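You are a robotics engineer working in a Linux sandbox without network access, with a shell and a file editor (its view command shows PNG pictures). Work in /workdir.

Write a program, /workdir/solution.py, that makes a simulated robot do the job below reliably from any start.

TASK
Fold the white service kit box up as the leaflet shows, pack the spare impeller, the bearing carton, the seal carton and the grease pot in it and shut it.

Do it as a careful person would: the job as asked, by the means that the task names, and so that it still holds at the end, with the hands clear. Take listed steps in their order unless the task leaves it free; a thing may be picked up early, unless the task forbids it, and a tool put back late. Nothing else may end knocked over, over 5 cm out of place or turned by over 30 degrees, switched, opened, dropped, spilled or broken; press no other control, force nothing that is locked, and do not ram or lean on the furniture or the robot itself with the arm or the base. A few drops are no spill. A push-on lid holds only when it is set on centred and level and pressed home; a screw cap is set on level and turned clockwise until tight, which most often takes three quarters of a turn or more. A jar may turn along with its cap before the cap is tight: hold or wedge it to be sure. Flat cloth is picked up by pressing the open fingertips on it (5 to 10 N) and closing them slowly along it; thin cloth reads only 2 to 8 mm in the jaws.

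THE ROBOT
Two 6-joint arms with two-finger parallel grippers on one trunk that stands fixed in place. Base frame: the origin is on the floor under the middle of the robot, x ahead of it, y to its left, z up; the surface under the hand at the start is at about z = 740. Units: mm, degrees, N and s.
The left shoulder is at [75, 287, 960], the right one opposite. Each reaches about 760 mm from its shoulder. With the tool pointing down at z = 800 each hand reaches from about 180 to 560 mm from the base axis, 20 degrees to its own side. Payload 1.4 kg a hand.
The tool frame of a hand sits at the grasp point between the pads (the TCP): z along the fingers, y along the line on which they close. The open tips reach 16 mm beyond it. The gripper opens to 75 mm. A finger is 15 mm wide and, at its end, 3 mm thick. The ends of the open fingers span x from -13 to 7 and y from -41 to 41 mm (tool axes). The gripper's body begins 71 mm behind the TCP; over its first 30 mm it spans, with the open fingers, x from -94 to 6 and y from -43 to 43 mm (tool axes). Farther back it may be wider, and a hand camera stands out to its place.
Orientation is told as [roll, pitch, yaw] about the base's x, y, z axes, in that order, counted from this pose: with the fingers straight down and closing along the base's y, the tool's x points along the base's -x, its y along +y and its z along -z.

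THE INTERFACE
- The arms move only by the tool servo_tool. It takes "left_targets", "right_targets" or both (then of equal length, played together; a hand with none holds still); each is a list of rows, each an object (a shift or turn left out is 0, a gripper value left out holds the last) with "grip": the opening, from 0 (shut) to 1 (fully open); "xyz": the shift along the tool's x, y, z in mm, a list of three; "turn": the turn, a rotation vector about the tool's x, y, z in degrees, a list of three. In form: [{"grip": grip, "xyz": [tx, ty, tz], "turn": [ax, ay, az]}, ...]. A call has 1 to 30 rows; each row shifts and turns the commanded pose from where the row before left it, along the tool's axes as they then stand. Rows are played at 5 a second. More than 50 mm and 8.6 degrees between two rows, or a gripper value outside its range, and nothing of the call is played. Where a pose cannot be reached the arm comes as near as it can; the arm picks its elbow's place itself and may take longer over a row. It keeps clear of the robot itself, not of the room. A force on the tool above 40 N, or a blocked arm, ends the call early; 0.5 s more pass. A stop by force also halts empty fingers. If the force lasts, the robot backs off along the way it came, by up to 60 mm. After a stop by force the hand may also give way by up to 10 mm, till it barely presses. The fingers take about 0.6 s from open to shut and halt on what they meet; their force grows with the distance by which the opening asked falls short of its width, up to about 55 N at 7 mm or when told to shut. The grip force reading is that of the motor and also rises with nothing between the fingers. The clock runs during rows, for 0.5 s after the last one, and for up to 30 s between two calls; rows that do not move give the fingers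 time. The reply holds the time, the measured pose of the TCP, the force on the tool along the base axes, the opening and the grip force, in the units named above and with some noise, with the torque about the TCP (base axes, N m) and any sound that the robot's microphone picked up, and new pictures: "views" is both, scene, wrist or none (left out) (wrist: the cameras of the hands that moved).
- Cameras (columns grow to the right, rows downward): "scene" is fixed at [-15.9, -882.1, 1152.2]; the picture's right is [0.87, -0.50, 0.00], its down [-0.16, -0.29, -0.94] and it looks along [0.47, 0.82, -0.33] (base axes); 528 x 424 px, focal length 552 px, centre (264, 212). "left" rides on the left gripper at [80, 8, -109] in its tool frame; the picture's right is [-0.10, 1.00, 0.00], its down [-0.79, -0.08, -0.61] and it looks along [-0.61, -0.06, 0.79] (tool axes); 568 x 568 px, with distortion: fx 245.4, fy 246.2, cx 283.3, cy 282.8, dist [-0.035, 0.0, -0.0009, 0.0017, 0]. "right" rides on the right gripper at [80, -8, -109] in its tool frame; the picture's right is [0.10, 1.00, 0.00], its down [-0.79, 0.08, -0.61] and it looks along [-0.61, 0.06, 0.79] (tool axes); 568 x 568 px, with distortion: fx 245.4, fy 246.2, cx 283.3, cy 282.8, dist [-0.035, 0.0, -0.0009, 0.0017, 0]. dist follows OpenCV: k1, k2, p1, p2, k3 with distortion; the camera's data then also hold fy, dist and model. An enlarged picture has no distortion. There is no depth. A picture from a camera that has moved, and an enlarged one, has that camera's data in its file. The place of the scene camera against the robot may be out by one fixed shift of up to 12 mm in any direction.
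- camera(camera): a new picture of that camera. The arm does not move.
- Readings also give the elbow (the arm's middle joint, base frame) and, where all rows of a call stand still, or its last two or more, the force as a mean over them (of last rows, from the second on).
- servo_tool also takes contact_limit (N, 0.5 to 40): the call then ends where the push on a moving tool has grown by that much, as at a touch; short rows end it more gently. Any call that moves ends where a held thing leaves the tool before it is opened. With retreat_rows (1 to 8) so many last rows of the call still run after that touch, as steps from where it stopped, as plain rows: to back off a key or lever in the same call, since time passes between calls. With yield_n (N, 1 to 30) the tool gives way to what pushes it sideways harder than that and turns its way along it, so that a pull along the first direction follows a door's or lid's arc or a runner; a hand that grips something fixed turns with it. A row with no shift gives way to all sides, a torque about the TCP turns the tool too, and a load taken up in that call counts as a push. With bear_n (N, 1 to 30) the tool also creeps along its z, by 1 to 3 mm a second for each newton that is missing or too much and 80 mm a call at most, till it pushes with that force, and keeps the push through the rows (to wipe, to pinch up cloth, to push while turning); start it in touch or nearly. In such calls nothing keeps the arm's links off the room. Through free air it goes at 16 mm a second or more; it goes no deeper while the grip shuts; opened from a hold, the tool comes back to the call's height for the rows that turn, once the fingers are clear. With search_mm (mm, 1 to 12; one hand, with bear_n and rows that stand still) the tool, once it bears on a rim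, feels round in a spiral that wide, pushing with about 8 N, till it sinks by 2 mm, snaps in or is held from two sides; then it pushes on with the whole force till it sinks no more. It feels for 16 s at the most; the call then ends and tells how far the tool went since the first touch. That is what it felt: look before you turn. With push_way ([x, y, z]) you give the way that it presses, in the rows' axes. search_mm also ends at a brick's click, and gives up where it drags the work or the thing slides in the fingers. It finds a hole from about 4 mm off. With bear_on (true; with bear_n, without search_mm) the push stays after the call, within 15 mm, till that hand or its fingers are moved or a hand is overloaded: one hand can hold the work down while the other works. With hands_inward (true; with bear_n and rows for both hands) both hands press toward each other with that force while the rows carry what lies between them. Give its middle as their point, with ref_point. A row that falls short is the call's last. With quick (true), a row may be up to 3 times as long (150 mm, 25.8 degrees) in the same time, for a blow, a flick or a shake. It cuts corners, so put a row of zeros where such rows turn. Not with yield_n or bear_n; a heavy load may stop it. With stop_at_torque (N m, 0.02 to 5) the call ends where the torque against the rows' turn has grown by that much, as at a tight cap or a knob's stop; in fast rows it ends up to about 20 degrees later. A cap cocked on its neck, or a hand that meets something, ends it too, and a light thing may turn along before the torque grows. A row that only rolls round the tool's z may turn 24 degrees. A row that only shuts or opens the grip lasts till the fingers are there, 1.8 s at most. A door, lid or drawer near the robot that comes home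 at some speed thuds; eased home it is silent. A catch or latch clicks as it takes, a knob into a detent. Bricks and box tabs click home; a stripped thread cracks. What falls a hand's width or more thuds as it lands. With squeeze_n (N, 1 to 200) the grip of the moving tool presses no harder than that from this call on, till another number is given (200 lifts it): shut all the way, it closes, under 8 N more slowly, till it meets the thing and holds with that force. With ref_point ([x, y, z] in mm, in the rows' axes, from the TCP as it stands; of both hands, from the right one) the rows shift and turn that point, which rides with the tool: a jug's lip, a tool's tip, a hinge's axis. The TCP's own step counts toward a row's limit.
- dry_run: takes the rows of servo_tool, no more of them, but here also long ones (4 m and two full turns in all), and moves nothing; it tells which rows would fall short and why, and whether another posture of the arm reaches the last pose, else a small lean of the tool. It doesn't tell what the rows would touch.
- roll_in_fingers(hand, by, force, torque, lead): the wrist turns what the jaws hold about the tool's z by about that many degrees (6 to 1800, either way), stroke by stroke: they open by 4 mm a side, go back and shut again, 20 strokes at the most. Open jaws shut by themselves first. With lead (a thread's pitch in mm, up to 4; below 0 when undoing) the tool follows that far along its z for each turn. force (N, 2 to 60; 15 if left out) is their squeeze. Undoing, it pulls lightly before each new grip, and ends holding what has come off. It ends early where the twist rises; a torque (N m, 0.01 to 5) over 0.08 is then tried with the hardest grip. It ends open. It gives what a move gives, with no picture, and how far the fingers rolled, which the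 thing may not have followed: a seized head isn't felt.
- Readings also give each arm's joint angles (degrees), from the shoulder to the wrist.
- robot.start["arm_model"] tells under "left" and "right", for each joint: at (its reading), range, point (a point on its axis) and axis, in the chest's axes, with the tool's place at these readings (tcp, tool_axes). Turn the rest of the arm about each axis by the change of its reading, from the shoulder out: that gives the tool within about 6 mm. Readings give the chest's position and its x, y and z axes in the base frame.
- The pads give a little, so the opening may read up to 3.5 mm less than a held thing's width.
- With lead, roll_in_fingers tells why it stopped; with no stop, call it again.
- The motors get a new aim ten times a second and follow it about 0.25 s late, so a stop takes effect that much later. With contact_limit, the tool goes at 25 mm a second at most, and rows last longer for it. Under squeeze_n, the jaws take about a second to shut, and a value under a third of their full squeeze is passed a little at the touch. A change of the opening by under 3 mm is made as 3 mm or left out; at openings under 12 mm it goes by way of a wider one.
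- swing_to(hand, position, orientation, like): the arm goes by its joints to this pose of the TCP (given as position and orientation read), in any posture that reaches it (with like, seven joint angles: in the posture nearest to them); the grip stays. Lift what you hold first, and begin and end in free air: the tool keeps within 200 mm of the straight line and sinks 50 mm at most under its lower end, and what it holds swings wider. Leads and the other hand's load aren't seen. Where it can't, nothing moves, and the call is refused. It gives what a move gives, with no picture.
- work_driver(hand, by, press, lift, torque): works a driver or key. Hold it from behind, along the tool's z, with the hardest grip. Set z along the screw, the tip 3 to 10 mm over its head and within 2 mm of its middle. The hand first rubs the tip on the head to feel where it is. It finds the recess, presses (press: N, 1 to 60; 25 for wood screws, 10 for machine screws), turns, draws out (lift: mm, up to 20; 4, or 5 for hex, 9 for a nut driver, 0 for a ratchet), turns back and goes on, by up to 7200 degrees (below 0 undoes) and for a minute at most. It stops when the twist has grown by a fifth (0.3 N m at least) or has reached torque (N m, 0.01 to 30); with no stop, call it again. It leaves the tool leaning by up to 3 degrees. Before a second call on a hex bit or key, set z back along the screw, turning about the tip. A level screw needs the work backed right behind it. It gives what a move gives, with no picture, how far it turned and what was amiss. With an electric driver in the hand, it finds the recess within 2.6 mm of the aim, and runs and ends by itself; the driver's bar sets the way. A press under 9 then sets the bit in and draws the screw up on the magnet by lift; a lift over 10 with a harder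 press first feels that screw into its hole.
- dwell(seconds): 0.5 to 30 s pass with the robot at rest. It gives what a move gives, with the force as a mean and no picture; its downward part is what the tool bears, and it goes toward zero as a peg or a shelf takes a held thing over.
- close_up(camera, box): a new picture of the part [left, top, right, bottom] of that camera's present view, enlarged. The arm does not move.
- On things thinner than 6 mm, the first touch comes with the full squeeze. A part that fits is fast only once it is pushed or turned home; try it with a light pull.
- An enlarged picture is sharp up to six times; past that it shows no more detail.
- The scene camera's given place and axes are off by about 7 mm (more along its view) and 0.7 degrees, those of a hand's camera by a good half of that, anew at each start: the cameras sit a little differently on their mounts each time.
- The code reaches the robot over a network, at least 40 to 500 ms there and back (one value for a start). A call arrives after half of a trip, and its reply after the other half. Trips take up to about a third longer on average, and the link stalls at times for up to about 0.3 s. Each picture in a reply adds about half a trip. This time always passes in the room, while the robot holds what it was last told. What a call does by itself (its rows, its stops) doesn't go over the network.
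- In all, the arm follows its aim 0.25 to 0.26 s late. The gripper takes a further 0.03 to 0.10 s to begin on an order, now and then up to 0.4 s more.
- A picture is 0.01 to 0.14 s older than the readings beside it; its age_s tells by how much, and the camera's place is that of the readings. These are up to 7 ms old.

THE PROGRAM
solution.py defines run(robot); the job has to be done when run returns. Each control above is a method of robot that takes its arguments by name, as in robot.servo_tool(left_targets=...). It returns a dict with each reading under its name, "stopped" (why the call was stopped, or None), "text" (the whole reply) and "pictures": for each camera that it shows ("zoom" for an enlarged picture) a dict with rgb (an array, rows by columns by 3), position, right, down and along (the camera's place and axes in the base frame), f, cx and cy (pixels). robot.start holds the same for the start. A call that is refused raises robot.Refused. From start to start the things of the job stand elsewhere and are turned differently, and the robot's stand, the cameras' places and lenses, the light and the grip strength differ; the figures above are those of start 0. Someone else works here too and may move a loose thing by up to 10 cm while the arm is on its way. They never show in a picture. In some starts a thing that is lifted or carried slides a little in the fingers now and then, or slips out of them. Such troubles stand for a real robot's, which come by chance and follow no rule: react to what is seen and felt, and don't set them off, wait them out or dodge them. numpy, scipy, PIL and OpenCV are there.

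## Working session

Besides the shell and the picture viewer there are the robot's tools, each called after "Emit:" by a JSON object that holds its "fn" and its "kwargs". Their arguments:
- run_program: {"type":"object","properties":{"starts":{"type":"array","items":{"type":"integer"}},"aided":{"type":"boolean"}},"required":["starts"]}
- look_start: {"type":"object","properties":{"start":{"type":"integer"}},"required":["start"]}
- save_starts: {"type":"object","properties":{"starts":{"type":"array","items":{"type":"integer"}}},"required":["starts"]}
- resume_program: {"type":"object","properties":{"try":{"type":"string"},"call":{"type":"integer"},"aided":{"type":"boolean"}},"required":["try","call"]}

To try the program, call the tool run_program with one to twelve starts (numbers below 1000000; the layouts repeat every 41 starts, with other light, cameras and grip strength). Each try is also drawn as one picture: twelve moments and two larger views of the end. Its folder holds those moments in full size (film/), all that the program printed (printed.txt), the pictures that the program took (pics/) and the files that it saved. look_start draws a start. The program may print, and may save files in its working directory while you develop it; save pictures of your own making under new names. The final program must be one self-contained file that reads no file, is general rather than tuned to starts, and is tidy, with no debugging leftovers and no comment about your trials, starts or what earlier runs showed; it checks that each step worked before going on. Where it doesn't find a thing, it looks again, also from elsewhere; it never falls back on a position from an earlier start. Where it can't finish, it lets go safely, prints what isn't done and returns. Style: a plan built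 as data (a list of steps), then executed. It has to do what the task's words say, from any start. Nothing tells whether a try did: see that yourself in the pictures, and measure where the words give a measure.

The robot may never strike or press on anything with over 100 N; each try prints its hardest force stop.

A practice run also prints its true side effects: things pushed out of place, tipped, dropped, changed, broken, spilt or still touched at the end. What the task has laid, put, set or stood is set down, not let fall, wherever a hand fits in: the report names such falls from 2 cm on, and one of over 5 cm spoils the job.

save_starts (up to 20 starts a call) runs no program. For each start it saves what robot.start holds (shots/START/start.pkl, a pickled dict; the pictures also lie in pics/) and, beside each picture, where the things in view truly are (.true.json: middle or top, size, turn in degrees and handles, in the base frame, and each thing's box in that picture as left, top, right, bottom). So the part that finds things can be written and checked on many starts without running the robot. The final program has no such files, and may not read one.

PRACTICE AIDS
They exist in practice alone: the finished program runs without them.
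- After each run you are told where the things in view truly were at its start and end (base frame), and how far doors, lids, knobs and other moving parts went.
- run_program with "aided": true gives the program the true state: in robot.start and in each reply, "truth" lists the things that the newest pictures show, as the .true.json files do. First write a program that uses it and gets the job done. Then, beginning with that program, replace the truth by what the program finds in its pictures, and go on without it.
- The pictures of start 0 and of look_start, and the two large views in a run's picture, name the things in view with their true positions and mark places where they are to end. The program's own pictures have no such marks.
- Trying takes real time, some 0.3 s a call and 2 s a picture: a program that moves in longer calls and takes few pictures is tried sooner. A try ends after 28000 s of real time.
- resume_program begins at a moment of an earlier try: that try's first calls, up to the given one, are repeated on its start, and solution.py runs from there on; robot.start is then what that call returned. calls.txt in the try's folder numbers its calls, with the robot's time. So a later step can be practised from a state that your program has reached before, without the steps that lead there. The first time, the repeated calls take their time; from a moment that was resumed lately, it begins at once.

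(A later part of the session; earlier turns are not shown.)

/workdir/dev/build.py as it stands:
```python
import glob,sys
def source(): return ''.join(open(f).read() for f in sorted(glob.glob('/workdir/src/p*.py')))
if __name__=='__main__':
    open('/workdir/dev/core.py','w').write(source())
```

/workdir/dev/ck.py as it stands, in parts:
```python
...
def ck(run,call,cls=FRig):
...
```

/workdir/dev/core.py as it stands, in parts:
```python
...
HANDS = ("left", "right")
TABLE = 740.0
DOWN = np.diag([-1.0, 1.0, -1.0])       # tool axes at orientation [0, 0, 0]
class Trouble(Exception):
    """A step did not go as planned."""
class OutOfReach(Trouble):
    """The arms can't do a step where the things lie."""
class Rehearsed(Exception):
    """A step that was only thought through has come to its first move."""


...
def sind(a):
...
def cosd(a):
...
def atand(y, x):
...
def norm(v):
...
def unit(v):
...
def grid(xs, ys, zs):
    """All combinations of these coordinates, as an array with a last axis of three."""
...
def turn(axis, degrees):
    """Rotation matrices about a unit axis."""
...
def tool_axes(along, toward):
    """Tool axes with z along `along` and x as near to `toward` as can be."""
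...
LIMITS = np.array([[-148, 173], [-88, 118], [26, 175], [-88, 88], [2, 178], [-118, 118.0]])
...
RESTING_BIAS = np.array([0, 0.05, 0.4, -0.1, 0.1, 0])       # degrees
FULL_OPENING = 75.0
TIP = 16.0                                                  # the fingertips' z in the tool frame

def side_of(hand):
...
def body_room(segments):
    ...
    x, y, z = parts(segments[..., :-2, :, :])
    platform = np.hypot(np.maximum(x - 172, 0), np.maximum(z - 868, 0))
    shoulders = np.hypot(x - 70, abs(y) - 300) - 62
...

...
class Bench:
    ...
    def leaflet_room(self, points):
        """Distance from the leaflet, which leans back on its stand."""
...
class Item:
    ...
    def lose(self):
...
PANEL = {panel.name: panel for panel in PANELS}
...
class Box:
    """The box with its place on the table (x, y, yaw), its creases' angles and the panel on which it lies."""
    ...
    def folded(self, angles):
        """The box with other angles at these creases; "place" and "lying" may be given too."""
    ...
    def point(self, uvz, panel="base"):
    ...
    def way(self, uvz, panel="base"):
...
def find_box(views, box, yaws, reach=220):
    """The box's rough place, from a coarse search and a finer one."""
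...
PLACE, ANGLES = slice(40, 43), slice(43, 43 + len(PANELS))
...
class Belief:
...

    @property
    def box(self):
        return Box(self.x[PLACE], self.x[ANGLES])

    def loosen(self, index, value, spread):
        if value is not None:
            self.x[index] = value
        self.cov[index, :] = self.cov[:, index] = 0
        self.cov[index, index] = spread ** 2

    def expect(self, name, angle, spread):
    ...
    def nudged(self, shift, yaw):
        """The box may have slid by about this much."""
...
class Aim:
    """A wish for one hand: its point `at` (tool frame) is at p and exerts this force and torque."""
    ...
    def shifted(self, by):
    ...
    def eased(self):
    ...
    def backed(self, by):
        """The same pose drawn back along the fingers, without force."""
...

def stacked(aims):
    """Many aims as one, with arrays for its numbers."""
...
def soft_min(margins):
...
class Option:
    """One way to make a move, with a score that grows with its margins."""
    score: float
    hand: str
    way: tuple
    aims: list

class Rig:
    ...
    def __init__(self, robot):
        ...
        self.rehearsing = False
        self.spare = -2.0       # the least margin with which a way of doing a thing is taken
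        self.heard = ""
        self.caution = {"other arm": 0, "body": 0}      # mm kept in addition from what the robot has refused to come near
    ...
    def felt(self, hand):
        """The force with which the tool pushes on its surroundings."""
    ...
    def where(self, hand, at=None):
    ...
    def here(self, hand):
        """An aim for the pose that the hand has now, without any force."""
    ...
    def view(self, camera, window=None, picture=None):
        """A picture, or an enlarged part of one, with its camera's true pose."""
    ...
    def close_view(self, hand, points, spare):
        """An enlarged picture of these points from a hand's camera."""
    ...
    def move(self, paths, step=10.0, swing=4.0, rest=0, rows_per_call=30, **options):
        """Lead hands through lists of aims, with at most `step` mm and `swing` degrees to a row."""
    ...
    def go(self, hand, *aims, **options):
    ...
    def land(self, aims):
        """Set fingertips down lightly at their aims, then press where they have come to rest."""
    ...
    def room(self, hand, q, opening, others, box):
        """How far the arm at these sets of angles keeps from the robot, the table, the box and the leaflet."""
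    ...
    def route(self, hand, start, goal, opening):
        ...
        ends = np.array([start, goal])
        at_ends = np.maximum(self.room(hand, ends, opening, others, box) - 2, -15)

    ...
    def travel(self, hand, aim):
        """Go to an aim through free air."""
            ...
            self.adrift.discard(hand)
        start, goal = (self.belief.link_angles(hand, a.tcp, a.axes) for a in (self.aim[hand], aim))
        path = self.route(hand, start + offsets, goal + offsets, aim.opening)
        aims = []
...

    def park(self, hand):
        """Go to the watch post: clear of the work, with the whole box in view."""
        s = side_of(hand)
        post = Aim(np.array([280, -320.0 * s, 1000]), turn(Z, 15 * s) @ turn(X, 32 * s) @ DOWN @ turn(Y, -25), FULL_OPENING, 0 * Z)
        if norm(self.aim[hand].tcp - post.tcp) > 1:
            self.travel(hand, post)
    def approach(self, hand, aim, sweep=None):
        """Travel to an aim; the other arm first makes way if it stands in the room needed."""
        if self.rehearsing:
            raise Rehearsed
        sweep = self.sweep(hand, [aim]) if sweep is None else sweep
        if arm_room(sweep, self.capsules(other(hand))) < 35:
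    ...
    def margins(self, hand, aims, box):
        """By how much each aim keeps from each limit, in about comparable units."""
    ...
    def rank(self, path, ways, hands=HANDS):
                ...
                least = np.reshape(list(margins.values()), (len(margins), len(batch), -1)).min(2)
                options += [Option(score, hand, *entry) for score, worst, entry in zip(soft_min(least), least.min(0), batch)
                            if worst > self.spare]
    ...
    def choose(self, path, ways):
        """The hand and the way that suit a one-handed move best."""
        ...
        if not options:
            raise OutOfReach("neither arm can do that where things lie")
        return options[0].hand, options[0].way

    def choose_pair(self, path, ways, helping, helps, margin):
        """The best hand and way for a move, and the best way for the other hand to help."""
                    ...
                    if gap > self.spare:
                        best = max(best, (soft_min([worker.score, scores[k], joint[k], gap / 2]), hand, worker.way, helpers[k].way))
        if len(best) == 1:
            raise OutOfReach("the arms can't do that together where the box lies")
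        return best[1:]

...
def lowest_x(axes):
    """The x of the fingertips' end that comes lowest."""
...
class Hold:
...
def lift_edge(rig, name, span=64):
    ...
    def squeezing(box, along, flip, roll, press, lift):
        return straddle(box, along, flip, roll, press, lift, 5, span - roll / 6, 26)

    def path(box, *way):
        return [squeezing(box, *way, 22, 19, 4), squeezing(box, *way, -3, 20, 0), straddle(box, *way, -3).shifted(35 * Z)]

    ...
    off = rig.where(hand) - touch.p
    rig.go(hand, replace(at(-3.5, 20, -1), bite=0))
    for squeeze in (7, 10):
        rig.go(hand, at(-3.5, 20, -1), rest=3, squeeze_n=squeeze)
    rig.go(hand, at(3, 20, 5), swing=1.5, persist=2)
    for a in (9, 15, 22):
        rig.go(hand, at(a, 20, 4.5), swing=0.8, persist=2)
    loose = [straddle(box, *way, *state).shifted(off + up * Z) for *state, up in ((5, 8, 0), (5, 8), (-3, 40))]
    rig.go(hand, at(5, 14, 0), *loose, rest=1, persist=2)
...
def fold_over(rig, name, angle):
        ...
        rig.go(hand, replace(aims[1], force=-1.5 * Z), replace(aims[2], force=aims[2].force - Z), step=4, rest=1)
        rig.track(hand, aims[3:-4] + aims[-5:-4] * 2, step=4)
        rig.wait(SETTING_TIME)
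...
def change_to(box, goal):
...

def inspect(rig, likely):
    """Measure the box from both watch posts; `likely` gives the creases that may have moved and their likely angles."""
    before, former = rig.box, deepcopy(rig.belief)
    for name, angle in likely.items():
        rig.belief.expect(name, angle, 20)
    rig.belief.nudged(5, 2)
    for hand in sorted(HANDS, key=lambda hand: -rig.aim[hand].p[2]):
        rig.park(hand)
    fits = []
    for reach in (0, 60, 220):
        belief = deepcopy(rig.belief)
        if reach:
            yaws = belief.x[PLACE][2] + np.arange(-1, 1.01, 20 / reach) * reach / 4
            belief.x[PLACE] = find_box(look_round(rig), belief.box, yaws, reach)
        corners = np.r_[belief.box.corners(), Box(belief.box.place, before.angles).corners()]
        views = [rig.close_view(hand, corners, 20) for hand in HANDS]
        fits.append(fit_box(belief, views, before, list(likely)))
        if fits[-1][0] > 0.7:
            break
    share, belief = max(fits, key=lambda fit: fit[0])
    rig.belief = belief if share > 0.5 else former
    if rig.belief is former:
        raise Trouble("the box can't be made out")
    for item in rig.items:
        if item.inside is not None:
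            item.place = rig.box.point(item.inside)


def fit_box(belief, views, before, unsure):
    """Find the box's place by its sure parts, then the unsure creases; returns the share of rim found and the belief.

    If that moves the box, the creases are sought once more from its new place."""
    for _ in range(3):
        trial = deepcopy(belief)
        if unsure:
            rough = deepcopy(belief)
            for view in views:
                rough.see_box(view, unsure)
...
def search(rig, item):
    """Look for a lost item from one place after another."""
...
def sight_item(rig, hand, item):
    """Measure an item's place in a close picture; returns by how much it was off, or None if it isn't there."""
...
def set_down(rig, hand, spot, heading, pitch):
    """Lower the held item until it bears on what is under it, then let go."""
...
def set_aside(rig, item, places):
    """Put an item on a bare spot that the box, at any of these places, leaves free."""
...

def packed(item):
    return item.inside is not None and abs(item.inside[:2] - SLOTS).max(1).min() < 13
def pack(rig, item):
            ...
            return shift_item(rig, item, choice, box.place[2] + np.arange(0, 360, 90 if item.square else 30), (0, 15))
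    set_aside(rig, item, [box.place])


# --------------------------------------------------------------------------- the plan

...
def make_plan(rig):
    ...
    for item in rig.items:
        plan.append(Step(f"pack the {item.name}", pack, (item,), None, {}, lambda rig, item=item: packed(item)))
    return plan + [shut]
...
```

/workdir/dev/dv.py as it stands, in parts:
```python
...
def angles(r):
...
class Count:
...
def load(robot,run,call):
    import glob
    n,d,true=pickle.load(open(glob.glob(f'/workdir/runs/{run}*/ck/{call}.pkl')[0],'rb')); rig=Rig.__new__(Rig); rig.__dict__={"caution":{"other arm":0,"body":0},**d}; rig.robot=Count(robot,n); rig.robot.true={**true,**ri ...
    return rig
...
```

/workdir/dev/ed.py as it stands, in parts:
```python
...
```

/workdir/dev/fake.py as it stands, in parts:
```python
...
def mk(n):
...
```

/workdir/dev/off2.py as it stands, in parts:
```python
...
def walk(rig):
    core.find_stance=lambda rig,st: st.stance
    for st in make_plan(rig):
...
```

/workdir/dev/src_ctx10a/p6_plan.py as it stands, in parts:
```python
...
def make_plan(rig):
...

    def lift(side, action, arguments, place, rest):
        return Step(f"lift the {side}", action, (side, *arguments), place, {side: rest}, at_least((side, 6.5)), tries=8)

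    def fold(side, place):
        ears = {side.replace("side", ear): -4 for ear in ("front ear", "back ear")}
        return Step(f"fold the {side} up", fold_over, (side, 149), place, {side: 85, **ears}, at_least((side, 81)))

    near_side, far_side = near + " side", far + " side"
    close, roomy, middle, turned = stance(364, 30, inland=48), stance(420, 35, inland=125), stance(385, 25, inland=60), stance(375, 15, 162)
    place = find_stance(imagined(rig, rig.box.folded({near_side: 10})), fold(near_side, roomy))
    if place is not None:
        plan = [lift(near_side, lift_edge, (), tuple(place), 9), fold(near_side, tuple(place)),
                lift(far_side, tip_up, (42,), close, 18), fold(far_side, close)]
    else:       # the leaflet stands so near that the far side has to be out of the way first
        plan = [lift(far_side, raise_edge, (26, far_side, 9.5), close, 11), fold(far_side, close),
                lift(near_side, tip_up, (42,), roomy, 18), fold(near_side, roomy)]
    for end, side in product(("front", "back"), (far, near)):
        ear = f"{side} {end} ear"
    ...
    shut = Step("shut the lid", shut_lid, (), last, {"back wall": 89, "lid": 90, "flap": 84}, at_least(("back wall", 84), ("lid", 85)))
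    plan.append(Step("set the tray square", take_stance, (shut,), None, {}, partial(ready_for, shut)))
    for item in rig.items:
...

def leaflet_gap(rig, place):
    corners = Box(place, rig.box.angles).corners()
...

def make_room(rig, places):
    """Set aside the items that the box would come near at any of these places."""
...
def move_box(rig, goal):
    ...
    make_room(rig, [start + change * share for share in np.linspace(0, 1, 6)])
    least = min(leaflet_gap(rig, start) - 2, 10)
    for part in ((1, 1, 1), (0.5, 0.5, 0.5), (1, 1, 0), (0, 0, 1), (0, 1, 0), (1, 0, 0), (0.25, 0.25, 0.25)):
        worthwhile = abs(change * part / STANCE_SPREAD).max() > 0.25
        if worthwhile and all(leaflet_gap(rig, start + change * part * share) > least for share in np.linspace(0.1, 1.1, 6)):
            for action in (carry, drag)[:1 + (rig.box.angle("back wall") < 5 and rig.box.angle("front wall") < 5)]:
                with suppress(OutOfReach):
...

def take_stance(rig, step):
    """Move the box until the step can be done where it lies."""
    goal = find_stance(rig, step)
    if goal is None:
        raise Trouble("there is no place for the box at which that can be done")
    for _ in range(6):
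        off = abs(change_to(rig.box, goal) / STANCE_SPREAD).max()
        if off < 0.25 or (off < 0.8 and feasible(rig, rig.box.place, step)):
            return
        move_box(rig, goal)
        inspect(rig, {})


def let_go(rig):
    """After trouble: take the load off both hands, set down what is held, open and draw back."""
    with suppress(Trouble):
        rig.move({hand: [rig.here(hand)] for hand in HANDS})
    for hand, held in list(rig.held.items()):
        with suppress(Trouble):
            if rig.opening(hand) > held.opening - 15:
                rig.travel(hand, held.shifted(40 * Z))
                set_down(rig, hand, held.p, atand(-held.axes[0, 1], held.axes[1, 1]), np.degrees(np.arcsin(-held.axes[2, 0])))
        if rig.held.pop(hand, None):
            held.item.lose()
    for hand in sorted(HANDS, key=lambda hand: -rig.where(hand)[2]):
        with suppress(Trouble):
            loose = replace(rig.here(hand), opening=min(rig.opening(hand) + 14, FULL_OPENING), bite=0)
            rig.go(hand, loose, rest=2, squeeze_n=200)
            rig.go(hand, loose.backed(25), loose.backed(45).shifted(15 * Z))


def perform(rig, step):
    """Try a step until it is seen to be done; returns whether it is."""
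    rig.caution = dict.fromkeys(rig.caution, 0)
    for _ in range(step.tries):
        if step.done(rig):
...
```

```bash
cd /workdir/dev; cat > e20.py <<'EOF'
from ed import *
# ---- margins are reported by rehearsals
sub('p1','"""A step that was only thought through has come to its first move."""','"""A step that was only thought through has come to its first move; tells the least margin of the way chosen."""')
sub('p3','''    score: float
    hand: str
''','''    score: float
    margin: float
    hand: str
''')
sub('p3','''        self.spare = -2.0       # the least margin with which a way of doing a thing is taken
''','''        self.attempt = 0        # how often the present step has been tried before
''')
sub('p3','''    @property
    def box(self):
        return self.belief.box
''','''    @property
    def box(self):
        return self.belief.box

    @property
    def spare(self):
        """The least margin with which a way of doing a thing is taken."""
        return -2 - 0.5 * min(self.attempt, 4)
''')
sub('p3','''        if self.rehearsing:
            raise Rehearsed
        sweep =''','''        sweep =''')
sub('p3','Option(score, hand, *entry)','Option(score, worst, hand, *entry)')
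sub('p3','''            raise OutOfReach("neither arm can do that where things lie")
''','''            raise OutOfReach("neither arm can do that where things lie")
        if self.rehearsing:
            raise Rehearsed(options[0].margin)
''')
sub('p3','''                        best = max(best, (soft_min([worker.score, scores[k], joint[k], gap / 2]), hand, worker.way, helpers[k].way))
''','''                        best = max(best, (soft_min([worker.score, scores[k], joint[k], gap / 2]),
                                          min(worker.margin, helpers[k].margin, joint[k], gap / 2), hand, worker.way, helpers[k].way))
''')
sub('p3','''        return best[1:]''','''        if self.rehearsing:
            raise Rehearsed(best[1])
        return best[2:]''')
# ---- routes
sub('p3','''at_ends = np.maximum(self.room(hand, ends, opening, others, box) - 2, -15)''','''at_ends = np.maximum(self.room(hand, ends, opening, others, box) - 2, [-np.inf, -15])''')
sub('p3','''        start, goal = (self.belief.link_angles(hand, a.tcp, a.axes) for a in (self.aim[hand], aim))
''','''        start, goal = (np.clip(self.belief.link_angles(hand, a.tcp, a.axes), *LIMITS.T) for a in (self.aim[hand], aim))
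''')
swap('p3','park','''
    def park(self, hand):
        if norm(self.aim[hand].tcp - watch_post(hand).tcp) > 1:
            self.travel(hand, watch_post(hand))
''')
sub('p3','''def stacked(aims):''','''def watch_post(hand):
    """Where a hand is clear of the work and has the whole box in view."""
    s = side_of(hand)
    return Aim(np.array([280, -320.0 * s, 1000]), turn(Z, 15 * s) @ turn(X, 32 * s) @ DOWN @ turn(Y, -25), FULL_OPENING, 0 * Z)


def stacked(aims):''')
swap('p3','track','''
    def track(self, hand, aims, most=30, free=np.zeros(3), **options):
        """Go from aim to aim against a load that is only roughly known, making up for what the hand was off, except along `free`."""
        trim = np.zeros(3)
        for aim in aims:
            self.go(hand, aim.shifted(trim), **options)
            off = aim.p - self.where(hand)
            trim = trim + 0.7 * (off - free * (off @ free))
            trim *= most / max(norm(trim), most)
''')
sub('p4','rig.track(hand, aims[3:-4] + aims[-5:-4] * 2, step=4)','rig.track(hand, aims[3:-4] + aims[-5:-4] * 2, free=rig.box.way(PANEL[name].axis), step=4)')
# ---- inspect
swap('p5','inspect','''
def inspect(rig, likely):
    """Measure the box from both watch posts; `likely` gives the creases that may have moved and their likely angles."""
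    former = deepcopy(rig.belief)
    for name, angle in likely.items():
        rig.belief.expect(name, angle, 20)
    rig.belief.nudged(5, 2)
    try:
        rig.belief = measure_box(rig, former.box, list(likely))
    except Trouble:
        rig.belief = former
        raise
    for item in rig.items:
        if item.inside is not None:
            item.place = rig.box.point(item.inside)


def measure_box(rig, before, unsure):
    """The belief that fits the box best: it is sought where it should be, then farther and farther afield."""
    for hand in sorted(HANDS, key=lambda hand: -rig.aim[hand].p[2]):
        rig.park(hand)
    fits = []
    for reach in (0, 60, 220):
        belief = deepcopy(rig.belief)
        if reach:
            yaws = belief.x[PLACE][2] + np.arange(-1, 1.01, 20 / reach) * reach / 4
            belief.x[PLACE] = find_box(look_round(rig), belief.box, yaws, reach)
        corners = np.r_[belief.box.corners(), Box(belief.box.place, before.angles).corners()]
        views = [rig.close_view(hand, corners, 20) for hand in HANDS]
        fits.append(fit_box(belief, views, before, unsure))
        if fits[-1][0] > 0.7:
            break
    share, belief = max(fits, key=lambda fit: fit[0])
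    if share < 0.5:
        raise Trouble("the box can't be made out")
    return belief
''')
# ---- stances
s=open('/workdir/src/p6_plan.py').read()
a=s.index('def leaflet_gap'); b=s.index('def make_room')
s=s[:a]+'''def box_room(rig, place, likely={}):
    """How far the box at a place keeps from the leaflet and, with its raised parts, from the robot's platform."""
    corners = Box(place, rig.box.angles).folded({name: angle for name, angle in likely.items() if angle is not None}).corners()
    points = np.r_[corners, (corners + np.roll(corners, 1, 0)) / 2]
    return min(rig.bench.leaflet_room(points).min(), points[points[:, 2] > TABLE + 25, 0].min(initial=np.inf) - PLATFORM)


def imagined(rig, box):
    """A double of the rig for thinking steps through with the box like this."""
    double = copy(rig)
    double.belief, double.rehearsing = deepcopy(rig.belief), True
    double.belief.x[PLACE], double.belief.x[ANGLES] = box.place, box.angles
    return double


def margin_at(rig, place, step):
    """The least margin that a step would have with the box at that place."""
    try:
        step.action(imagined(rig, Box(place, rig.box.angles)), *step.arguments)
    except Rehearsed as rehearsed:
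        return min(rehearsed.args[0], (box_room(rig, place) - 8) / 3, (box_room(rig, place, step.likely) - 8) / 3)
    except OutOfReach:
        return -np.inf


STANCE_SPREAD = np.array([12, 35, 7.0])     # x, y and yaw: how far the box may lie from a stance
AMPLE = 3.0                                 # a margin that allows for the box lying a little off


def off_stance(rig, place):
    return abs(change_to(rig.box, place) / STANCE_SPREAD).max()


def find_stance(rig, step):
    """The margin and the place, as near to a step's stance as can be, at which the box has room and the arms can do it."""
    offsets = sorted(grid(range(-5, 6), range(-4, 5), range(-4, 5)).reshape(-1, 3), key=norm)
    places = (place for place in step.stance + offsets * STANCE_SPREAD
              if place[0] > rig.bench.edge + 42 and min(box_room(rig, place), box_room(rig, place, step.likely)) > 8)
    best = -np.inf, None
    for k, place in enumerate(islice(places, 150)):
        best = max(best, (margin_at(rig, place, step), place), key=lambda entry: entry[0])
        if best[0] > max(AMPLE - k / 15, rig.spare):
            break
    return best


def ready_for(step, rig):
    return off_stance(rig, step.stance) < 1 + 0.3 * rig.attempt and margin_at(rig, rig.box.place, step) > AMPLE - 2 - rig.attempt


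'''+s[b:]
open('/workdir/src/p6_plan.py','w').write(s)
sub('p6','''    least = min(leaflet_gap(rig, start) - 2, 10)''','''    least = min(box_room(rig, start) - 2, 6)''')
sub('p6','all(leaflet_gap(rig, start','all(box_room(rig, start')
swap('p6','take_stance','''
def take_stance(rig, step):
    """Move the box until the step can be done where it lies."""
    if ready_for(step, rig):
        return
    margin, goal = find_stance(rig, step)
    if goal is None:
        raise Trouble("there is no place for the box at which that can be done")
    for moves in range(6):
        off = off_stance(rig, goal)
        if off < 0.25 or (off < 0.8 + 0.3 * moves and margin_at(rig, rig.box.place, step) > min(margin, AMPLE) - 2 - moves):
            return
        move_box(rig, goal)
        inspect(rig, {})
''')
swap('p6','let_go','''
def let_go(rig):
    """After trouble: take the load off the hands, set down what is held, open and draw back."""
    working = [hand for hand in HANDS if norm(rig.aim[hand].tcp - watch_post(hand).tcp) > 25]
    with suppress(Trouble):
        rig.move({hand: [rig.here(hand)] for hand in working})
    for hand, held in list(rig.held.items()):
        with suppress(Trouble):
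            if rig.opening(hand) > held.opening - 15:
                rig.travel(hand, held.shifted(40 * Z))
                set_down(rig, hand, held.p, atand(-held.axes[0, 1], held.axes[1, 1]), np.degrees(np.arcsin(-held.axes[2, 0])))
        if rig.held.pop(hand, None):
            held.item.lose()
    for hand in sorted(working, key=lambda hand: -rig.where(hand)[2]):
        loose = replace(rig.here(hand), opening=min(rig.opening(hand) + 14, FULL_OPENING), bite=0)
        escapes = [[loose.backed(25), loose.backed(45).shifted(15 * Z)], [loose.backed(12), loose.backed(12).shifted(45 * Z)],
                   [loose.shifted(15 * Z), loose.shifted(20 * Z + 40 * unit(watch_post(hand).p - loose.p))]]
        rooms = [min(rig.margins(hand, aims, rig.box)[limit].min() for limit in ("joints", "body", "leaflet")) for aims in escapes]
        with suppress(Trouble):
            rig.go(hand, loose, rest=2, squeeze_n=200)
            rig.go(hand, *escapes[np.argmax(np.minimum(rooms, -2))])
''')
swap('p6','perform','''
def went_well(rig, step, action, *arguments):
    """Do a part of a step; at any trouble, tell of it and let go."""
    try:
        action(rig, *arguments)
    except Trouble as trouble:
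        print(f"{step.name}: {trouble}")
        let_go(rig)
        return False
    return True


def perform(rig, step):
    """Try a step until it is seen to be done; returns whether it is."""
    rig.caution = dict.fromkeys(rig.caution, 0)
    for rig.attempt in range(step.tries):
        if step.done(rig):
            return True
        if not step.stance or went_well(rig, step, take_stance, step):
            went_well(rig, step, step.action, *step.arguments)
        if not went_well(rig, step, inspect, step.likely):
            went_well(rig, step, inspect, step.likely)
    return step.done(rig)
''')
sub('p6','''    place = find_stance(imagined(rig, rig.box.folded({near_side: 10})), fold(near_side, roomy))
    if place is not None:''','''    margin, place = find_stance(imagined(rig, rig.box.folded({near_side: 10})), fold(near_side, roomy))
    if place is not None:''')
sub('p6','stance(375, 15, 162)','stance(415, -20, 160)')
sub('p1','''FULL_OPENING = 75.0
''','''PLATFORM = 172.0                                            # the x up to which the robot's platform overhangs the table
FULL_OPENING = 75.0
''')
sub('p1','np.maximum(x - 172, 0)','np.maximum(x - PLATFORM, 0)')
sub('dev/dv.py','{"caution":{"other arm":0,"body":0},**d}','{"caution":{"other arm":0,"body":0},"attempt":0,**d}')
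sub('dev/ck.py','{"caution":{"other arm":0,"body":0},**d}','{"caution":{"other arm":0,"body":0},"attempt":0,**d}')
sub('dev/off2.py','core.find_stance=lambda rig,st: st.stance','core.find_stance=lambda rig,st: (9,st.stance)')
EOF
PYTHONPATH=. python3 e20.py && python3 build.py 2>&1 | tail -3; cd ..; python3 dev/build.py; grep -n "track(" src/*.py; export OMP_NUM_THREADS=1; (python3 dev/fake.py '[1,9,27,32]' > /tmp/f1.txt 2>&1 &) ; timeout 550 python3 dev/fake.py '[13,4,20,39,0]'; cat /tmp/f1.txt
```

```text
src/p3_motion.py:271:    def track(self, hand, aims, most=30, free=np.zeros(3), **options):
src/p4_folding.py:122:    rig.track(hand, [touch] * 2, most=6, step=3, rest=2)
src/p4_folding.py:216:        rig.track(hand, aims[3:-4] + aims[-5:-4] * 2, free=rig.box.way(PANEL[name].axis), step=4)
== 13 e288 L756,60,-4 @442,-117,173 |0 d418,50,181 |2 c364,30,187 |15 c382,20,184 |17 s:bea |19 s:gre sim1387 cpu26
== 4 e336 L808,80,-20 @507,15,-21 |0 s:sea d456,-40,2 |2 c384,-100,0 |15 c411,-20,-4 |16 s:imp sim1365 cpu25
== 20 e156 L596,-50,10 @311,-22,-177 |0 s:bea s:sea d418,41,-173 |1 d407,34,-165 |2 c364,30,-173 |15 c382,20,-176 sim1418 cpu46
== 39 e188 L588,20,-4 @362,41,175 |0 s:imp s:sea d413,73,181 |2 c364,30,187 |15 c382,20,184 |17 s:bea sim1411 cpu35
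== 0 e188 L624,-110,-12 @428,18,-175 |0 s:imp s:bea s:gre d419,37,-180 |2 c364,30,-173 |15 c382,20,-176 sim1393 cpu25
== 1 e164 L560,-10,8 @303,37,160 |0 s:sea s:gre d392,-42,190 |2 c364,30,187 __enter__1444:leaf-8 __exit__1452:leaf-5 |15 c382,20,184 sim1376 cpu25
== 9 e164 L572,100,-4 @279,80,161 |0 s:gre d408,30,174 |1 d395,35,173 |2 c364,30,187 |4 s:sea c385,25,180 |15 c382,20,184 sim1417 cpu28
== 27 e152 L572,60,16 @363,-40,149 |0 s:bea s:gre d413,4,198 |2 c364,30,187 |15 c382,20,184 sim1393 cpu38
== 32 e156 L544,-160,16 @359,-86,10 |0 s:imp d347,-145,22 |1 d361,-139,21^^^^^^^^^^^^^^^^^^^^^^^^^^
  File "/workdir/dev/core.py", line 2340, in went_well
    let_go(rig)
    ~~~~~~^^^^^
  File "/workdir/dev/core.py", line 2316, in let_go
    rig.move({hand: [rig.here(hand)] for hand in working})
    ~~~~~~~~^^^^^^^^^^^^^^^^^^^^^^^^^^^^^^^^^^^^^^^^^^^^^^
  File "/workdir/dev/core.py", line 1115, in move
    self.play({hand: path + path[-1:] * rest for hand, path in poses.items()}, rows_per_call, **options)
    ~~~~~~~~~^^^^^^^^^^^^^^^^^^^^^^^^^^^^^^^^^^^^^^^^^^^^^^^^^^^^^^^^^^^^^^^^^^^^^^^^^^^^^^^^^^^^^^^^^^^
  File "/workdir/dev/fake.py", line 30, in play
    n=len(next(iter(poses.values()))); s.robot.t+=.2*n+1
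          ~~~~^^^^^^^^^^^^^^^^^^^^^^
StopIteration
 sim320 cpu20
```

```bash
cd /workdir/dev; cat > e21.py <<'EOF'
from ed import *
swap('p6','find_stance','''
def find_stance(rig, step):
    """The margin and the place, as near to a step's stance as can be, at which the box has room and the arms can do it."""
    if off_stance(rig, step.stance) < 1 and (margin := margin_at(rig, rig.box.place, step)) > AMPLE - 2:
        return margin, rig.box.place
    offsets = sorted(grid(range(-5, 6), range(-4, 5), range(-4, 5)).reshape(-1, 3), key=norm)
    places = (place for place in step.stance + offsets * STANCE_SPREAD
              if place[0] > rig.bench.edge + 42 and min(box_room(rig, place), box_room(rig, place, step.likely)) > 8)
    best = -np.inf, None
    for k, place in enumerate(islice(places, 150)):
        best = max(best, (margin_at(rig, place, step), place), key=lambda entry: entry[0])
        if best[0] > max(AMPLE - k / 15, rig.spare):
            break
    return best
''')
swap('p6','ready_for','''
def lies_well(rig, step, margin, goal, moves):
    """Whether the box is near enough to the goal found for a step; the more moves it has had, the less is asked."""
    off = off_stance(rig, goal)
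    return off < 0.25 or (off < 0.8 + 0.3 * moves and margin_at(rig, rig.box.place, step) > min(margin, AMPLE) - 2 - moves)


def ready_for(step, rig):
    margin, goal = find_stance(rig, step)
    return goal is not None and lies_well(rig, step, margin, goal, 2 * rig.attempt)
''')
swap('p6','take_stance','''
def take_stance(rig, step):
    """Move the box until the step can be done where it lies."""
    margin, goal = find_stance(rig, step)
    if goal is None:
        raise Trouble("there is no place for the box at which that can be done")
    for moves in range(6):
        if lies_well(rig, step, margin, goal, moves):
            return
        move_box(rig, goal)
        inspect(rig, {})
''')
sub('p6','''    with suppress(Trouble):
        rig.move({hand: [rig.here(hand)] for hand in working})
''','''    if working:
        with suppress(Trouble):
            rig.move({hand: [rig.here(hand)] for hand in working})
''')
EOF
PYTHONPATH=. python3 e21.py; cd ..; python3 dev/build.py; export OMP_NUM_THREADS=1; cat > dev/t19.py <<'EOF'
from fake import *
for n in eval(sys.argv[1]):
    rig=mk(n); plan=make_plan(rig); st=plan[1]; r=imagined(rig,rig.box.folded({plan[0].arguments[0]:10}))
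    print(n,st.name,np.array(st.stance),margin_at(r,np.array(st.stance),st),box_room(r,st.stance),'| lift',margin_at(rig,np.array(st.stance),plan[0]))
EOF
python3 dev/t19.py '[1,9,27,32,20,39,34,37]' & python3 dev/fake.py '[32]'; wait
```

```text
== 32 e156 L544,-160,16 @359,-86,10 |0 s:imp d347,-145,22 |1 d361,-139,21 |2 s:bea c356,-103,14 c340,-103,14 c340,-76,9 SAYS the box can't be moved to where it is needed FAILED sim322 cpu20
1 fold the right side up [396. -35. 187.] 2.7308747125350714 16.192624137605215 | lift 2.7308747125350714
9 fold the right side up [396.  35. 173.] 3.4599419187373357 18.379825756212007 | lift 3.4599419187373357
27 fold the right side up [408.   0. 194.] 4.838455313388578 22.515365940165733 | lift 4.838455313388578
32 fold the left side up [ 360. -140.   21.] 1.5553243978872804 15.11692840027498 | lift 2.372309466758327
20 fold the right side up [408.  35. 187.] 2.513966784435714 17.78297034352039 | lift 3.2609901145067965
39 fold the right side up [420.  70. 180.] 2.8725627594107883 16.617688278232364 | lift 2.8725627594107883
34 fold the right side up [420.  35. 180.] 4.236208814369652 53.580590914357636 | lift 12.199787450329488
37 fold the right side up [420.  35. 180.] 4.236208814369652 24.90296303754234 | lift 5.634321012514113
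```

```bash
cd /workdir; export OMP_NUM_THREADS=1; cat > dev/t20.py <<'EOF'
from fake import *
rig=mk(32); plan=make_plan(rig)
for st in plan[:2]: st.tries=1; core.perform(rig,st)
st=plan[2]; print(rig.box.place, find_stance(rig,st))
for x in (328,340,352,364):
  for yaw in (0,7,14,21):
    print(x,yaw,*[f'{box_room(rig,(x,y,yaw)):.0f}/{margin_at(rig,np.array((x,y,yaw)),st) if box_room(rig,(x,y,yaw))>8 else -99:.0f}'.ljust(9) for y in (-140,-105,-70,-35,0)])
EOF
python3 dev/t20.py
```

```text
[ 361. -139.   21.] (np.float64(2.084576644941127), array([340.,   5.,  -7.]))
328 0 19/-inf   18/-inf   9/-inf    8/-inf    21/-inf  
328 7 34/-inf   28/-inf   23/-inf   24/-1     17/-inf  
328 14 11/-inf   11/-inf   11/-1     11/-1     11/-1    
328 21 -10/-99   -10/-99   -10/-99   -10/-99   -10/-99  
340 0 9/0       8/-99     5/-99     1/-99     10/-1    
340 7 26/-1     17/-2     12/-inf   15/-inf   6/-99    
340 14 23/-inf   23/-inf   20/-2     14/-2     5/-99    
340 21 2/-99     2/-99     2/-99     2/-99     -3/-99   
352 0 3/-99     -3/-99    -4/-99    -3/-99    -1/-99   
352 7 16/3      7/-99     2/-99     5/-99     -4/-99   
352 14 27/1      18/-1     9/-inf    3/-99     -6/-99   
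352 21 14/-inf   13/-inf   5/-99     -4/-99    -13/-99  
364 0 -6/-99    -14/-99   -14/-99   -6/-99    -11/-99  
364 7 5/-99     -4/-99    -9/-99    -6/-99    -15/-99  
364 14 16/1      8/-99     -1/-99    -7/-99    -16/-99  
364 21 12/-1     3/-99     -6/-99    -15/-99   -24/-99  
```

```bash
cd /workdir/dev; cat > e22.py <<'EOF'
from ed import *
sub('p6','''    best = -np.inf, None
    for k, place in enumerate(islice(places, 150)):
''','''    best = -np.inf, None
    for k, place in enumerate(sorted(islice(places, 200), key=lambda place: not way_is_free(rig, change_to(rig.box, place)))):
''')
sub('p6','''def imagined(rig, box):''','''def way_is_free(rig, change):
    least = min(box_room(rig, rig.box.place) - 2, 6)
    return all(box_room(rig, rig.box.place + change * share) > least for share in np.linspace(0.15, 1.05, 7))


def imagined(rig, box):''')
sub('p6','''    least = min(box_room(rig, start) - 2, 6)
    for part''','''    for part''')
sub('p6','''        worthwhile = abs(change * part / STANCE_SPREAD).max() > 0.25
        if worthwhile and all(box_room(rig, start + change * part * share) > least for share in np.linspace(0.1, 1.1, 6)):
''','''        if abs(change * part / STANCE_SPREAD).max() > 0.25 and way_is_free(rig, change * part):
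''')
s=open('/workdir/src/p6_plan.py').read()
a=s.index('    def lift(side'); b=s.index('    for end, side in product')
s=s[:a]+'''    def fold(side, place):
        ears = {side.replace("side", ear): -4 for ear in ("front ear", "back ear")}
        return Step(f"fold the {side} up", fold_over, (side, 149), place, {side: 85, **ears}, at_least((side, 81)))

    near_side, far_side = near + " side", far + " side"
    close, roomy, middle, turned = stance(364, 30, inland=48), stance(420, 35, inland=125), stance(385, 25, inland=60), stance(415, -20, 160)
    _, place = find_stance(imagined(rig, rig.box.folded({near_side: 10})), fold(near_side, roomy))
    roomy = roomy if place is None else tuple(place)
    plan = [Step(f"lift the {near_side}", lift_edge, (near_side,), roomy, {near_side: 9}, at_least((near_side, 6.5)), tries=12),
            fold(near_side, roomy),
            Step(f"lift the {far_side}", tip_up, (far_side, 42), close, {far_side: 18}, at_least((far_side, 6.5))),
            fold(far_side, close)]
'''+s[b:]
open('/workdir/src/p6_plan.py','w').write(s)
EOF
PYTHONPATH=. python3 e22.py; cd ..; python3 dev/build.py; export OMP_NUM_THREADS=1; (python3 dev/fake.py 'range(0,41,2)' > /tmp/f1.txt 2>&1 &) ; (python3 dev/fake.py 'range(1,41,2)' > /tmp/f2.txt 2>&1 &); grep -h "lift_edge" runs/080_start35/log.txt | cut -c1-150 | sed -n '1,14p;71,84p'
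```

```text
117 lift_edge r@84,53,12 e4,3,-1 r1,0,-0 F0,-1,0 w75/0
118 lift_edge r@84,51,3 e4,2,0 r1,0,-0 F2,2,-8 w75/0
121 lift_edge r@78,54,2 e1,-1,-1 r-1,-1,0 F-2,2,-19 w64/0
122 lift_edge r@79,53,2 e2,-1,-1 r-1,-1,0 F-5,1,-18 w61/11
123 lift_edge r@79,53,2 e2,-1,-1 r-1,-1,0 F-4,1,-19 w61/10
124 lift_edge r@77,53,1 e0,-1,-1 r0,-1,0 F-5,-2,-15 w61/9 RS=8
125 lift_edge r@77,53,1 e0,-1,-1 r0,0,0 F-6,-1,-16 w61/7 RS=15
126 lift_edge r@69,53,-2 e-8,-1,-4 r-1,0,1 F-5,-3,-15 w38/0 RS=3
127 lift_edge r@68,53,-4 e-9,-1,-6 r-1,1,1 F-5,-2,-15 w34/0
128 lift_edge r@76,55,45 e-1,0,2 r0,0,-1 F1,1,-1 w75/0 box429,40,741,176,0
129 lift_edge r@73,50,81 e-4,-4,4 r-1,1,-1 F0,0,1 w75/0
147 lift_edge r@86,52,13 e6,2,-0 r1,-1,0 F0,0,-1 w75/0
148 lift_edge r@86,50,2 e6,0,-1 r1,0,0 F-1,-2,-6 w75/0
151 lift_edge r@78,52,2 e1,0,-1 r-1,-1,0 F-1,1,-19 w64/0
291 lift_edge r@78,51,2 e1,-1,-1 r-1,-1,0 F-3,1,-18 w62/9
292 lift_edge r@76,50,2 e-1,-1,-1 r-1,0,0 F-4,-2,-16 w62/7 RS=13
293 lift_edge r@77,50,1 e0,-2,-2 r-1,0,0 F-6,-1,-16 w56/7 box421,40,741,179,0 RS=19
294 lift_edge r@78,49,0 e1,-2,-3 r-1,-1,1 F-6,-2,-15 w50/8 box425,40,741,178,0 RS=20
295 lift_edge r@78,49,-0 e1,-2,-4 r-1,-1,0 F-7,-2,-14 w48/8 box427,40,741,179,0 RS=26
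296 lift_edge r@77,52,47 e0,1,4 r0,0,-1 F1,3,-0 w75/0 box431,39,741,179,0 RS=10
297 lift_edge r@74,49,86 e-3,-2,7 r-1,1,-1 F1,0,0 w75/0
```

```bash
cd /workdir; cat > dev/lifts <<'EOF'
#!/usr/bin/env python3
"""digest of lift_edge attempts: lifts RUN"""
import sys,glob,re
for d in sorted(glob.glob('/workdir/runs/'+sys.argv[1]+'*')):
    cur=[]; out=[]
    for l in list(open(d+'/log.txt'))+['SEEN']:
        w=l.split()
        if len(w)>1 and w[1]=='lift_edge': cur.append(l)
        elif w and w[0]=='SEEN' and cur:
            s=''
            for c in cur[2:-2]:
                F=re.search(r' F(\S+)',c).group(1).split(','); a=re.search(r' [RL]S=(\S+)',c); ww=re.search(r' w(\S+)',c).group(1)
                s+=f' {abs(int(F[0]))},{-int(F[2])}w{ww}'+(f'={a.group(1)}' if a else '')
            a=re.search(r' [RL]S=(\S+)',l); out.append(s+' -> '+(a.group(1) if a else '?')); cur=[]
    for o in out: print(d.split('_')[-1][5:],o)
EOF
chmod +x dev/lifts; dev/lifts 080
```

```text
13  6,21w64/0 6,21w63/7 5,22w63/7 7,16w63/6=7 5,16w62/8=14 6,16w62/11=22 8,15w61/5=31 -> 9
17  8,25w64/0 8,23w63/6 7,23w63/7 6,17w63/10=7 7,17w63/8=14 7,18w62/9=22 7,18w61/9=31 -> 10
19  8,23w64/0 7,22w62/5 8,21w61/12 6,16w61/11=7 7,16w61/8=14 7,17w60/5=22 9,17w59/6=30 -> 10
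23  7,24w64/0 8,23w63/7 7,23w63/7 6,16w63/10=8 7,16w63/9=15 6,18w62/10=23 7,17w60/9=32 -> 11
27  1,21w64/0 1,20w56/7 1,20w56/8 5,17w53/7=6 4,15w38/0=0 4,16w34/0 6,16w34/0 -> 0
27  1,21w64/0 2,21w57/6 2,19w55/12 6,18w55/10=7 7,17w55/10=13 7,17w54/7=20 6,15w33/0=6 -> 6
27  0,20w64/0 3,19w56/10 2,19w56/10 5,16w56/9=12 6,16w56/6=19 7,17w53/6=25 7,16w47/11 -> 9
29  0,19w64/0 2,19w62/8 2,18w62/8 5,16w62/6=7 3,15w40/0=0 5,15w36/0 6,15w36/0 -> 0
29  1,21w64/0 3,19w62/8 3,19w62/8 -> 0
29  0,20w64/0 5,20w58/6 4,19w58/7 6,16w58/6=7 6,16w57/9=14 7,15w57/6=21 8,16w55/7=29 -> 11
3  4,27w64/0 5,28w63/6 5,27w63/6 6,17w63/8=6 7,17w62/7=14 7,16w62/7=21 8,18w61/7=30 -> 10
35  2,19w64/0 5,18w61/11 4,19w61/10 5,15w61/9=8 6,16w61/7=15 5,15w38/0=3 5,15w34/0 -> 3
35  1,19w64/0 2,17w62/9 3,17w62/9 5,16w62/8=10 6,15w62/6=16 4,15w36/0=4 6,15w35/0 -> 4
35  2,18w64/0 3,19w63/10 3,18w63/10 5,16w62/9=11 6,16w62/7=15 5,15w43/0=3 6,14w36/0 -> 3
35  0,18w63/0 2,16w62/10 3,18w62/10 6,16w62/8=10 5,16w61/6=15 3,14w35/0=4 5,15w35/0 -> 4
35  0,19w64/0 3,17w62/9 2,17w62/9 4,16w62/8=8 6,16w62/7=16 7,17w54/7=20 6,15w35/0=5 -> 5
35  1,18w63/0 3,17w62/9 3,18w62/10 4,16w62/7=12 6,15w59/9=15 7,16w58/6=22 5,15w37/0=6 -> 6
35  1,18w63/0 2,18w62/9 3,18w62/9 4,16w62/7=13 6,16w56/7=19 6,15w50/8=20 7,14w48/8=26 -> 10
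38  0,20w64/0 2,20w62/7 3,20w62/6 5,15w60/9=6 7,16w59/7=13 4,14w43/0=1 7,15w36/0 -> 1
38  0,19w64/0 2,20w62/10 2,20w62/9 6,17w62/8=8 6,16w59/7=15 6,18w50/0=4 6,15w35/0 -> 4
38  1,20w64/0 3,19w62/9 3,18w62/9 5,16w62/7=10 6,17w60/9=15 8,18w59/6=21 8,17w56/6=28 -> 10
4  8,20w63/0 7,22w62/10 7,21w62/10 6,14w62/8=8 7,16w61/7=15 7,16w57/10=21 6,15w40/0=8 -> 6
4  8,21w63/0 7,21w63/8 8,20w63/8 6,15w62/10=16 6,15w62/6=23 7,16w61/8=30 9,15w59/9=39 -> 17
9  0,20w64/0 0,19w62/6 2,20w59/7 6,17w59/6=6 6,17w57/10=13 7,17w57/7=20 9,8w52/6=27 -> 7
```

```bash
cd /workdir/dev; cat > e23.py <<'EOF'
from ed import *
sub('p4','press, lift, 5, span - roll / 6, 26)','press, lift, 0.37 * (press - lift), span - roll / 6, 26)')
sub('p4','[squeezing(box, *way, 22, 19, 4), squeezing(box, *way, -3, 20, 0),','[squeezing(box, *way, 22, 27, 4), squeezing(box, *way, -3, 24, 0),')
sub('p4','''    rig.go(hand, replace(at(-3.5, 20, -1), bite=0))
    for squeeze in (7, 10):
        rig.go(hand, at(-3.5, 20, -1), rest=3, squeeze_n=squeeze)
    rig.go(hand, at(3, 20, 5), swing=1.5, persist=2)
    for a in (9, 15, 22):
        rig.go(hand, at(a, 20, 4.5), swing=0.8, persist=2)
''','''    squeeze, pressed = (12, 14, 10)[rig.attempt % 3], at(-3.5, 24, -1.5)
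    stages = [(replace(pressed, bite=0), {})] * 2 + [(pressed, {"rest": 3, "squeeze_n": force}) for force in (7, squeeze)]
    stages += [(at(roll, 27.5, 4.5), {"swing": 0.8, "persist": 2}) for roll in (0, 4, 9, 15, 22)]
    trim = np.zeros(3)
    for aim, options in stages:
        rig.go(hand, replace(aim, force=aim.force + trim), **options)
        trim = np.clip(trim + 0.6 * (aim.force - rig.felt(hand)), -7, 7)
''')
EOF
PYTHONPATH=. python3 e23.py; cd ..; sleep 420; cat /tmp/f1.txt /tmp/f2.txt | sed -e 's/|2 c364,-\?30,-\?[0-9]* //; s/|15 c382,-\?20,-\?[0-9]* //; s/ sim[0-9]* cpu/ /; s/ @[-0-9,]*//; s/s://g' | cut -c1-170
```

```text
== 0 e188 L624,-110,-12 |0 imp bea gre d419,37,-180 54
== 2 e184 L660,110,-12 |0 imp gre d427,-35,0 |2 c364,-65,0 |10 imp c415,20,20 46
== 4 e336 L808,80,-20 |0 sea d456,-40,2 |2 c384,-100,0 |15 c411,-20,-4 |16 imp 48
== 6 e236 L704,-70,-4 |0 sea gre d421,24,182 |17 bea 48
== 8 e236 L652,60,6 |0 sea gre d414,20,-180 |17 bea 51
== 10 e240 L720,150,16 |0 bea sea gre d408,29,-181 51
== 12 e288 L756,0,-12 |0 sea d413,37,180 |10 sea c415,-20,160 |16 imp |19 gre 51
== 14 e236 L648,-40,0 |0 sea gre d416,37,-181 |17 bea 50
== 16 e288 L672,180,-2 |0 imp gre d416,31,-181 |10 gre c415,-20,-200 |18 sea 49
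== 18 e236 L676,-50,-8 |0 imp d414,38,-180 |2 bea c364,30,-173 |18 sea 49
== 1 e164 L560,-10,8 |0 sea gre d392,-42,190 __enter__1444:leaf-8 __exit__1452:leaf-5 50
== 3 e236 L724,0,-10 |0 sea gre d416,30,185 |10 sea c415,-20,160 47
== 5 e184 L624,10,-10 |0 imp gre d419,44,-180 48
== 7 e236 L716,-30,-20 |0 d422,31,-183 |17 bea 48
== 9 e164 L572,100,-4 |0 gre d408,30,174 |1 d395,35,173 |4 sea c385,25,180 54
== 11 e188 L660,-140,6 |0 imp bea gre d425,44,181 53
== 13 e288 L756,60,-4 |0 d418,50,181 |17 bea |19 gre 50
== 15 e284 L740,180,-12 |0 gre d412,36,183 |16 imp |18 sea 49
== 17 e288 L780,160,-8 |0 gre d412,23,181 |16 imp |18 SAYS the seal carton can't be reached FAILED 48
== 19 e336 L736,-120,0 |0 gre d456,31,-181 |2 c384,100,-180 |15 c411,20,-176 |17 bea |18 sea 50
```

```bash
cd /workdir/dev; cat > e24.py <<'EOF'
from ed import *
sub('p5','''def packed(item):''','''def rake(rig, item, distance=130):
    """Draw an item nearer that lies too far for a grip: the arm reaches out flat and the fingertips press on its top."""
    def path(box, heading, dip, roll):
        out = turn(Z, heading) @ X
        axes = tool_axes(out * cosd(dip) - Z * sind(dip), -Z) @ turn(Z, roll)
        top = Aim(item.place + item.height * Z + 5 * out, axes, 0, np.array([lowest_x(axes), 0, TIP]), -9 * Z - 3 * out, item=item)
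        drawn = top.shifted(-distance * out)
        return [top.eased().shifted(40 * Z - 30 * out), top, drawn, drawn.eased().shifted(50 * Z)]

    hand, way = rig.choose(path, product(range(-30, 31, 10), (20, 27, 35), (-105, -90, -60, 60, 90, 105)))
    rig.approach(hand, path(rig.box, *way)[0])
    if sight_item(rig, hand, item) is None:
        raise Trouble(f"the {item.name} can't be made out")
    _, top, drawn, clear = path(rig.box, *way)
    rig.land({hand: top})
    start = rig.where(hand)
    rig.go(hand, drawn, step=8, rest=2)
    item.place = item.place + (rig.where(hand) - start) * [1, 1, 0]
    rig.go(hand, rig.here(hand), clear, step=15)


def packed(item):''')
sub('p5','''    set_aside(rig, item, [box.place])''','''    try:
        set_aside(rig, item, [box.place])
    except OutOfReach:
        rake(rig, item)''')
sub('p6','''lambda rig, item=item: packed(item)))''','''lambda rig, item=item: packed(item), tries=9))''')
EOF
PYTHONPATH=. python3 e24.py; cd ..; sleep 400; cat /tmp/f1.txt /tmp/f2.txt | awk '$2>19' | sed -e 's/|2 c364,-\?30,-\?[0-9]* //; s/|15 c382,-\?20,-\?[0-9]* //; s/ sim[0-9]* cpu/ /; s/ @[-0-9,]*//; s/s://g' | cut -c1-190; nproc; uptime
```

```text
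== 20 e156 L596,-50,10 |0 bea sea d418,41,-173 |1 d407,34,-165 71
== 22 e232 L688,80,-8 |0 imp sea d418,29,183 |10 sea c415,-20,160 |19 gre 51
== 24 e284 L732,-210,6 |0 imp bea d417,37,-181 |18 sea |19 gre 55
== 26 e184 L656,100,-2 |0 d416,34,181 |2 gre c364,30,187 |18 sea 51
== 28 e236 L676,-10,4 |0 imp d420,42,180 |19 gre 50
== 30 e284 L728,-100,0 |0 imp bea d419,-27,-1 |2 c364,-65,0 |10 imp c415,20,20 |18 sea 48
== 32 e156 L544,-160,16 |0 imp d347,-145,22 |1 d361,-139,21 |2 c352,-135,7 |3 c328,5,0 |4 c385,-25,7 |6 c373,-25,7 |7 bea c373,10,0 |8 c385,-25,7 |10 c379,-15,13 |12 c364,-58,53 |13 c384,-65
== 21 e240 L668,-130,-8 |0 imp bea gre d416,27,180 |10 sea c415,-20,160 50
== 23 e288 L768,110,12 |0 bea sea gre d410,-41,-0 |2 c364,-65,0 48
== 25 e240 L736,-80,-4 |0 imp d417,46,180 |2 bea c364,30,187 |19 gre 53
== 27 e152 L572,60,16 |0 bea gre d413,4,198 66
== 29 e236 L720,120,16 |0 bea d419,-41,-2 |2 gre c364,-65,0 |16 imp |18 sea 48
== 31 e188 L648,-100,-16 |0 imp d424,40,182 50
== 33 e236 L740,50,-2 |0 sea d411,26,182 50
== 35 e240 L652,110,-4 |0 bea sea gre d422,23,184 50
== 37 e152 L616,-90,6 |0 imp gre d430,36,-181 |10 sea c415,-20,-200 53
2
 16:13:58 up 11:17,  0 users,  load average: 2.05, 2.01, 1.62
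```

```bash
cd /workdir; sleep 100; cat /tmp/f1.txt /tmp/f2.txt | awk '$2>37 || $2==32' | cut -c1-330; python3 dev/build.py; export OMP_NUM_THREADS=1; python3 dev/fake.py '[17]'; cat solution.py; cat dev/build.py
```

```text
== 32 e156 L544,-160,16 @359,-86,10 |0 s:imp d347,-145,22 |1 d361,-139,21 |2 c352,-135,7 |3 c328,5,0 |4 c385,-25,7 |6 c373,-25,7 |7 s:bea c373,10,0 |8 c385,-25,7 |10 c379,-15,13 |12 c364,-58,53 |13 c384,-65,23 |14 c378,25,-21 |15 c382,-20,3 sim1475 cpu115
== 38 e188 L604,-110,6 @391,-161,-11 |0 s:imp s:bea d410,-22,1 |2 c364,-65,0 |10 s:imp c415,20,20 |15 c382,-20,-4 sim1388 cpu50
    t0=time.time(); rig=mk(n); line=f'== {n} e{rig.bench.edge:.0f} L{f0(rig.bench.leaflet)} @{f0(rig.box.place)}'
    T=truth(n); rig=FRig(FR(n)); b=T['white service kit box']; rig.belief.x[PLACE]=*b['centre'][:2],b['yaw']
    def __init__(s,n): s.start=pickle.load(open(f'/workdir/shots/{n}/start.pkl','rb')); s.start['pictures']={}
FileNotFoundError: [Errno 2] No such file or directory: '/workdir/shots/40/start.pkl'
== 39 e188 L588,20,-4 @362,41,175 |0 s:imp s:sea d413,73,181 |2 c364,30,187 |15 c382,20,184 |17 s:bea sim1411 cpu72
== 17 e288 L780,160,-8 @495,155,165 |0 s:gre d399,23,189 |1 d422,36,179 |2 c364,30,187 |15 c382,20,184 |16 s:imp |18 SAYS neither arm can do that where things lie FAILED sim1258 cpu52
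import sys; sys.path.insert(0,'/workdir/dev')
from dv import *
def run(robot):
    carry_on(begin(robot))
import glob,sys
def source(): return ''.join(open(f).read() for f in sorted(glob.glob('/workdir/src/p*.py')))
if __name__=='__main__':
    open('/workdir/dev/core.py','w').write(source())
```

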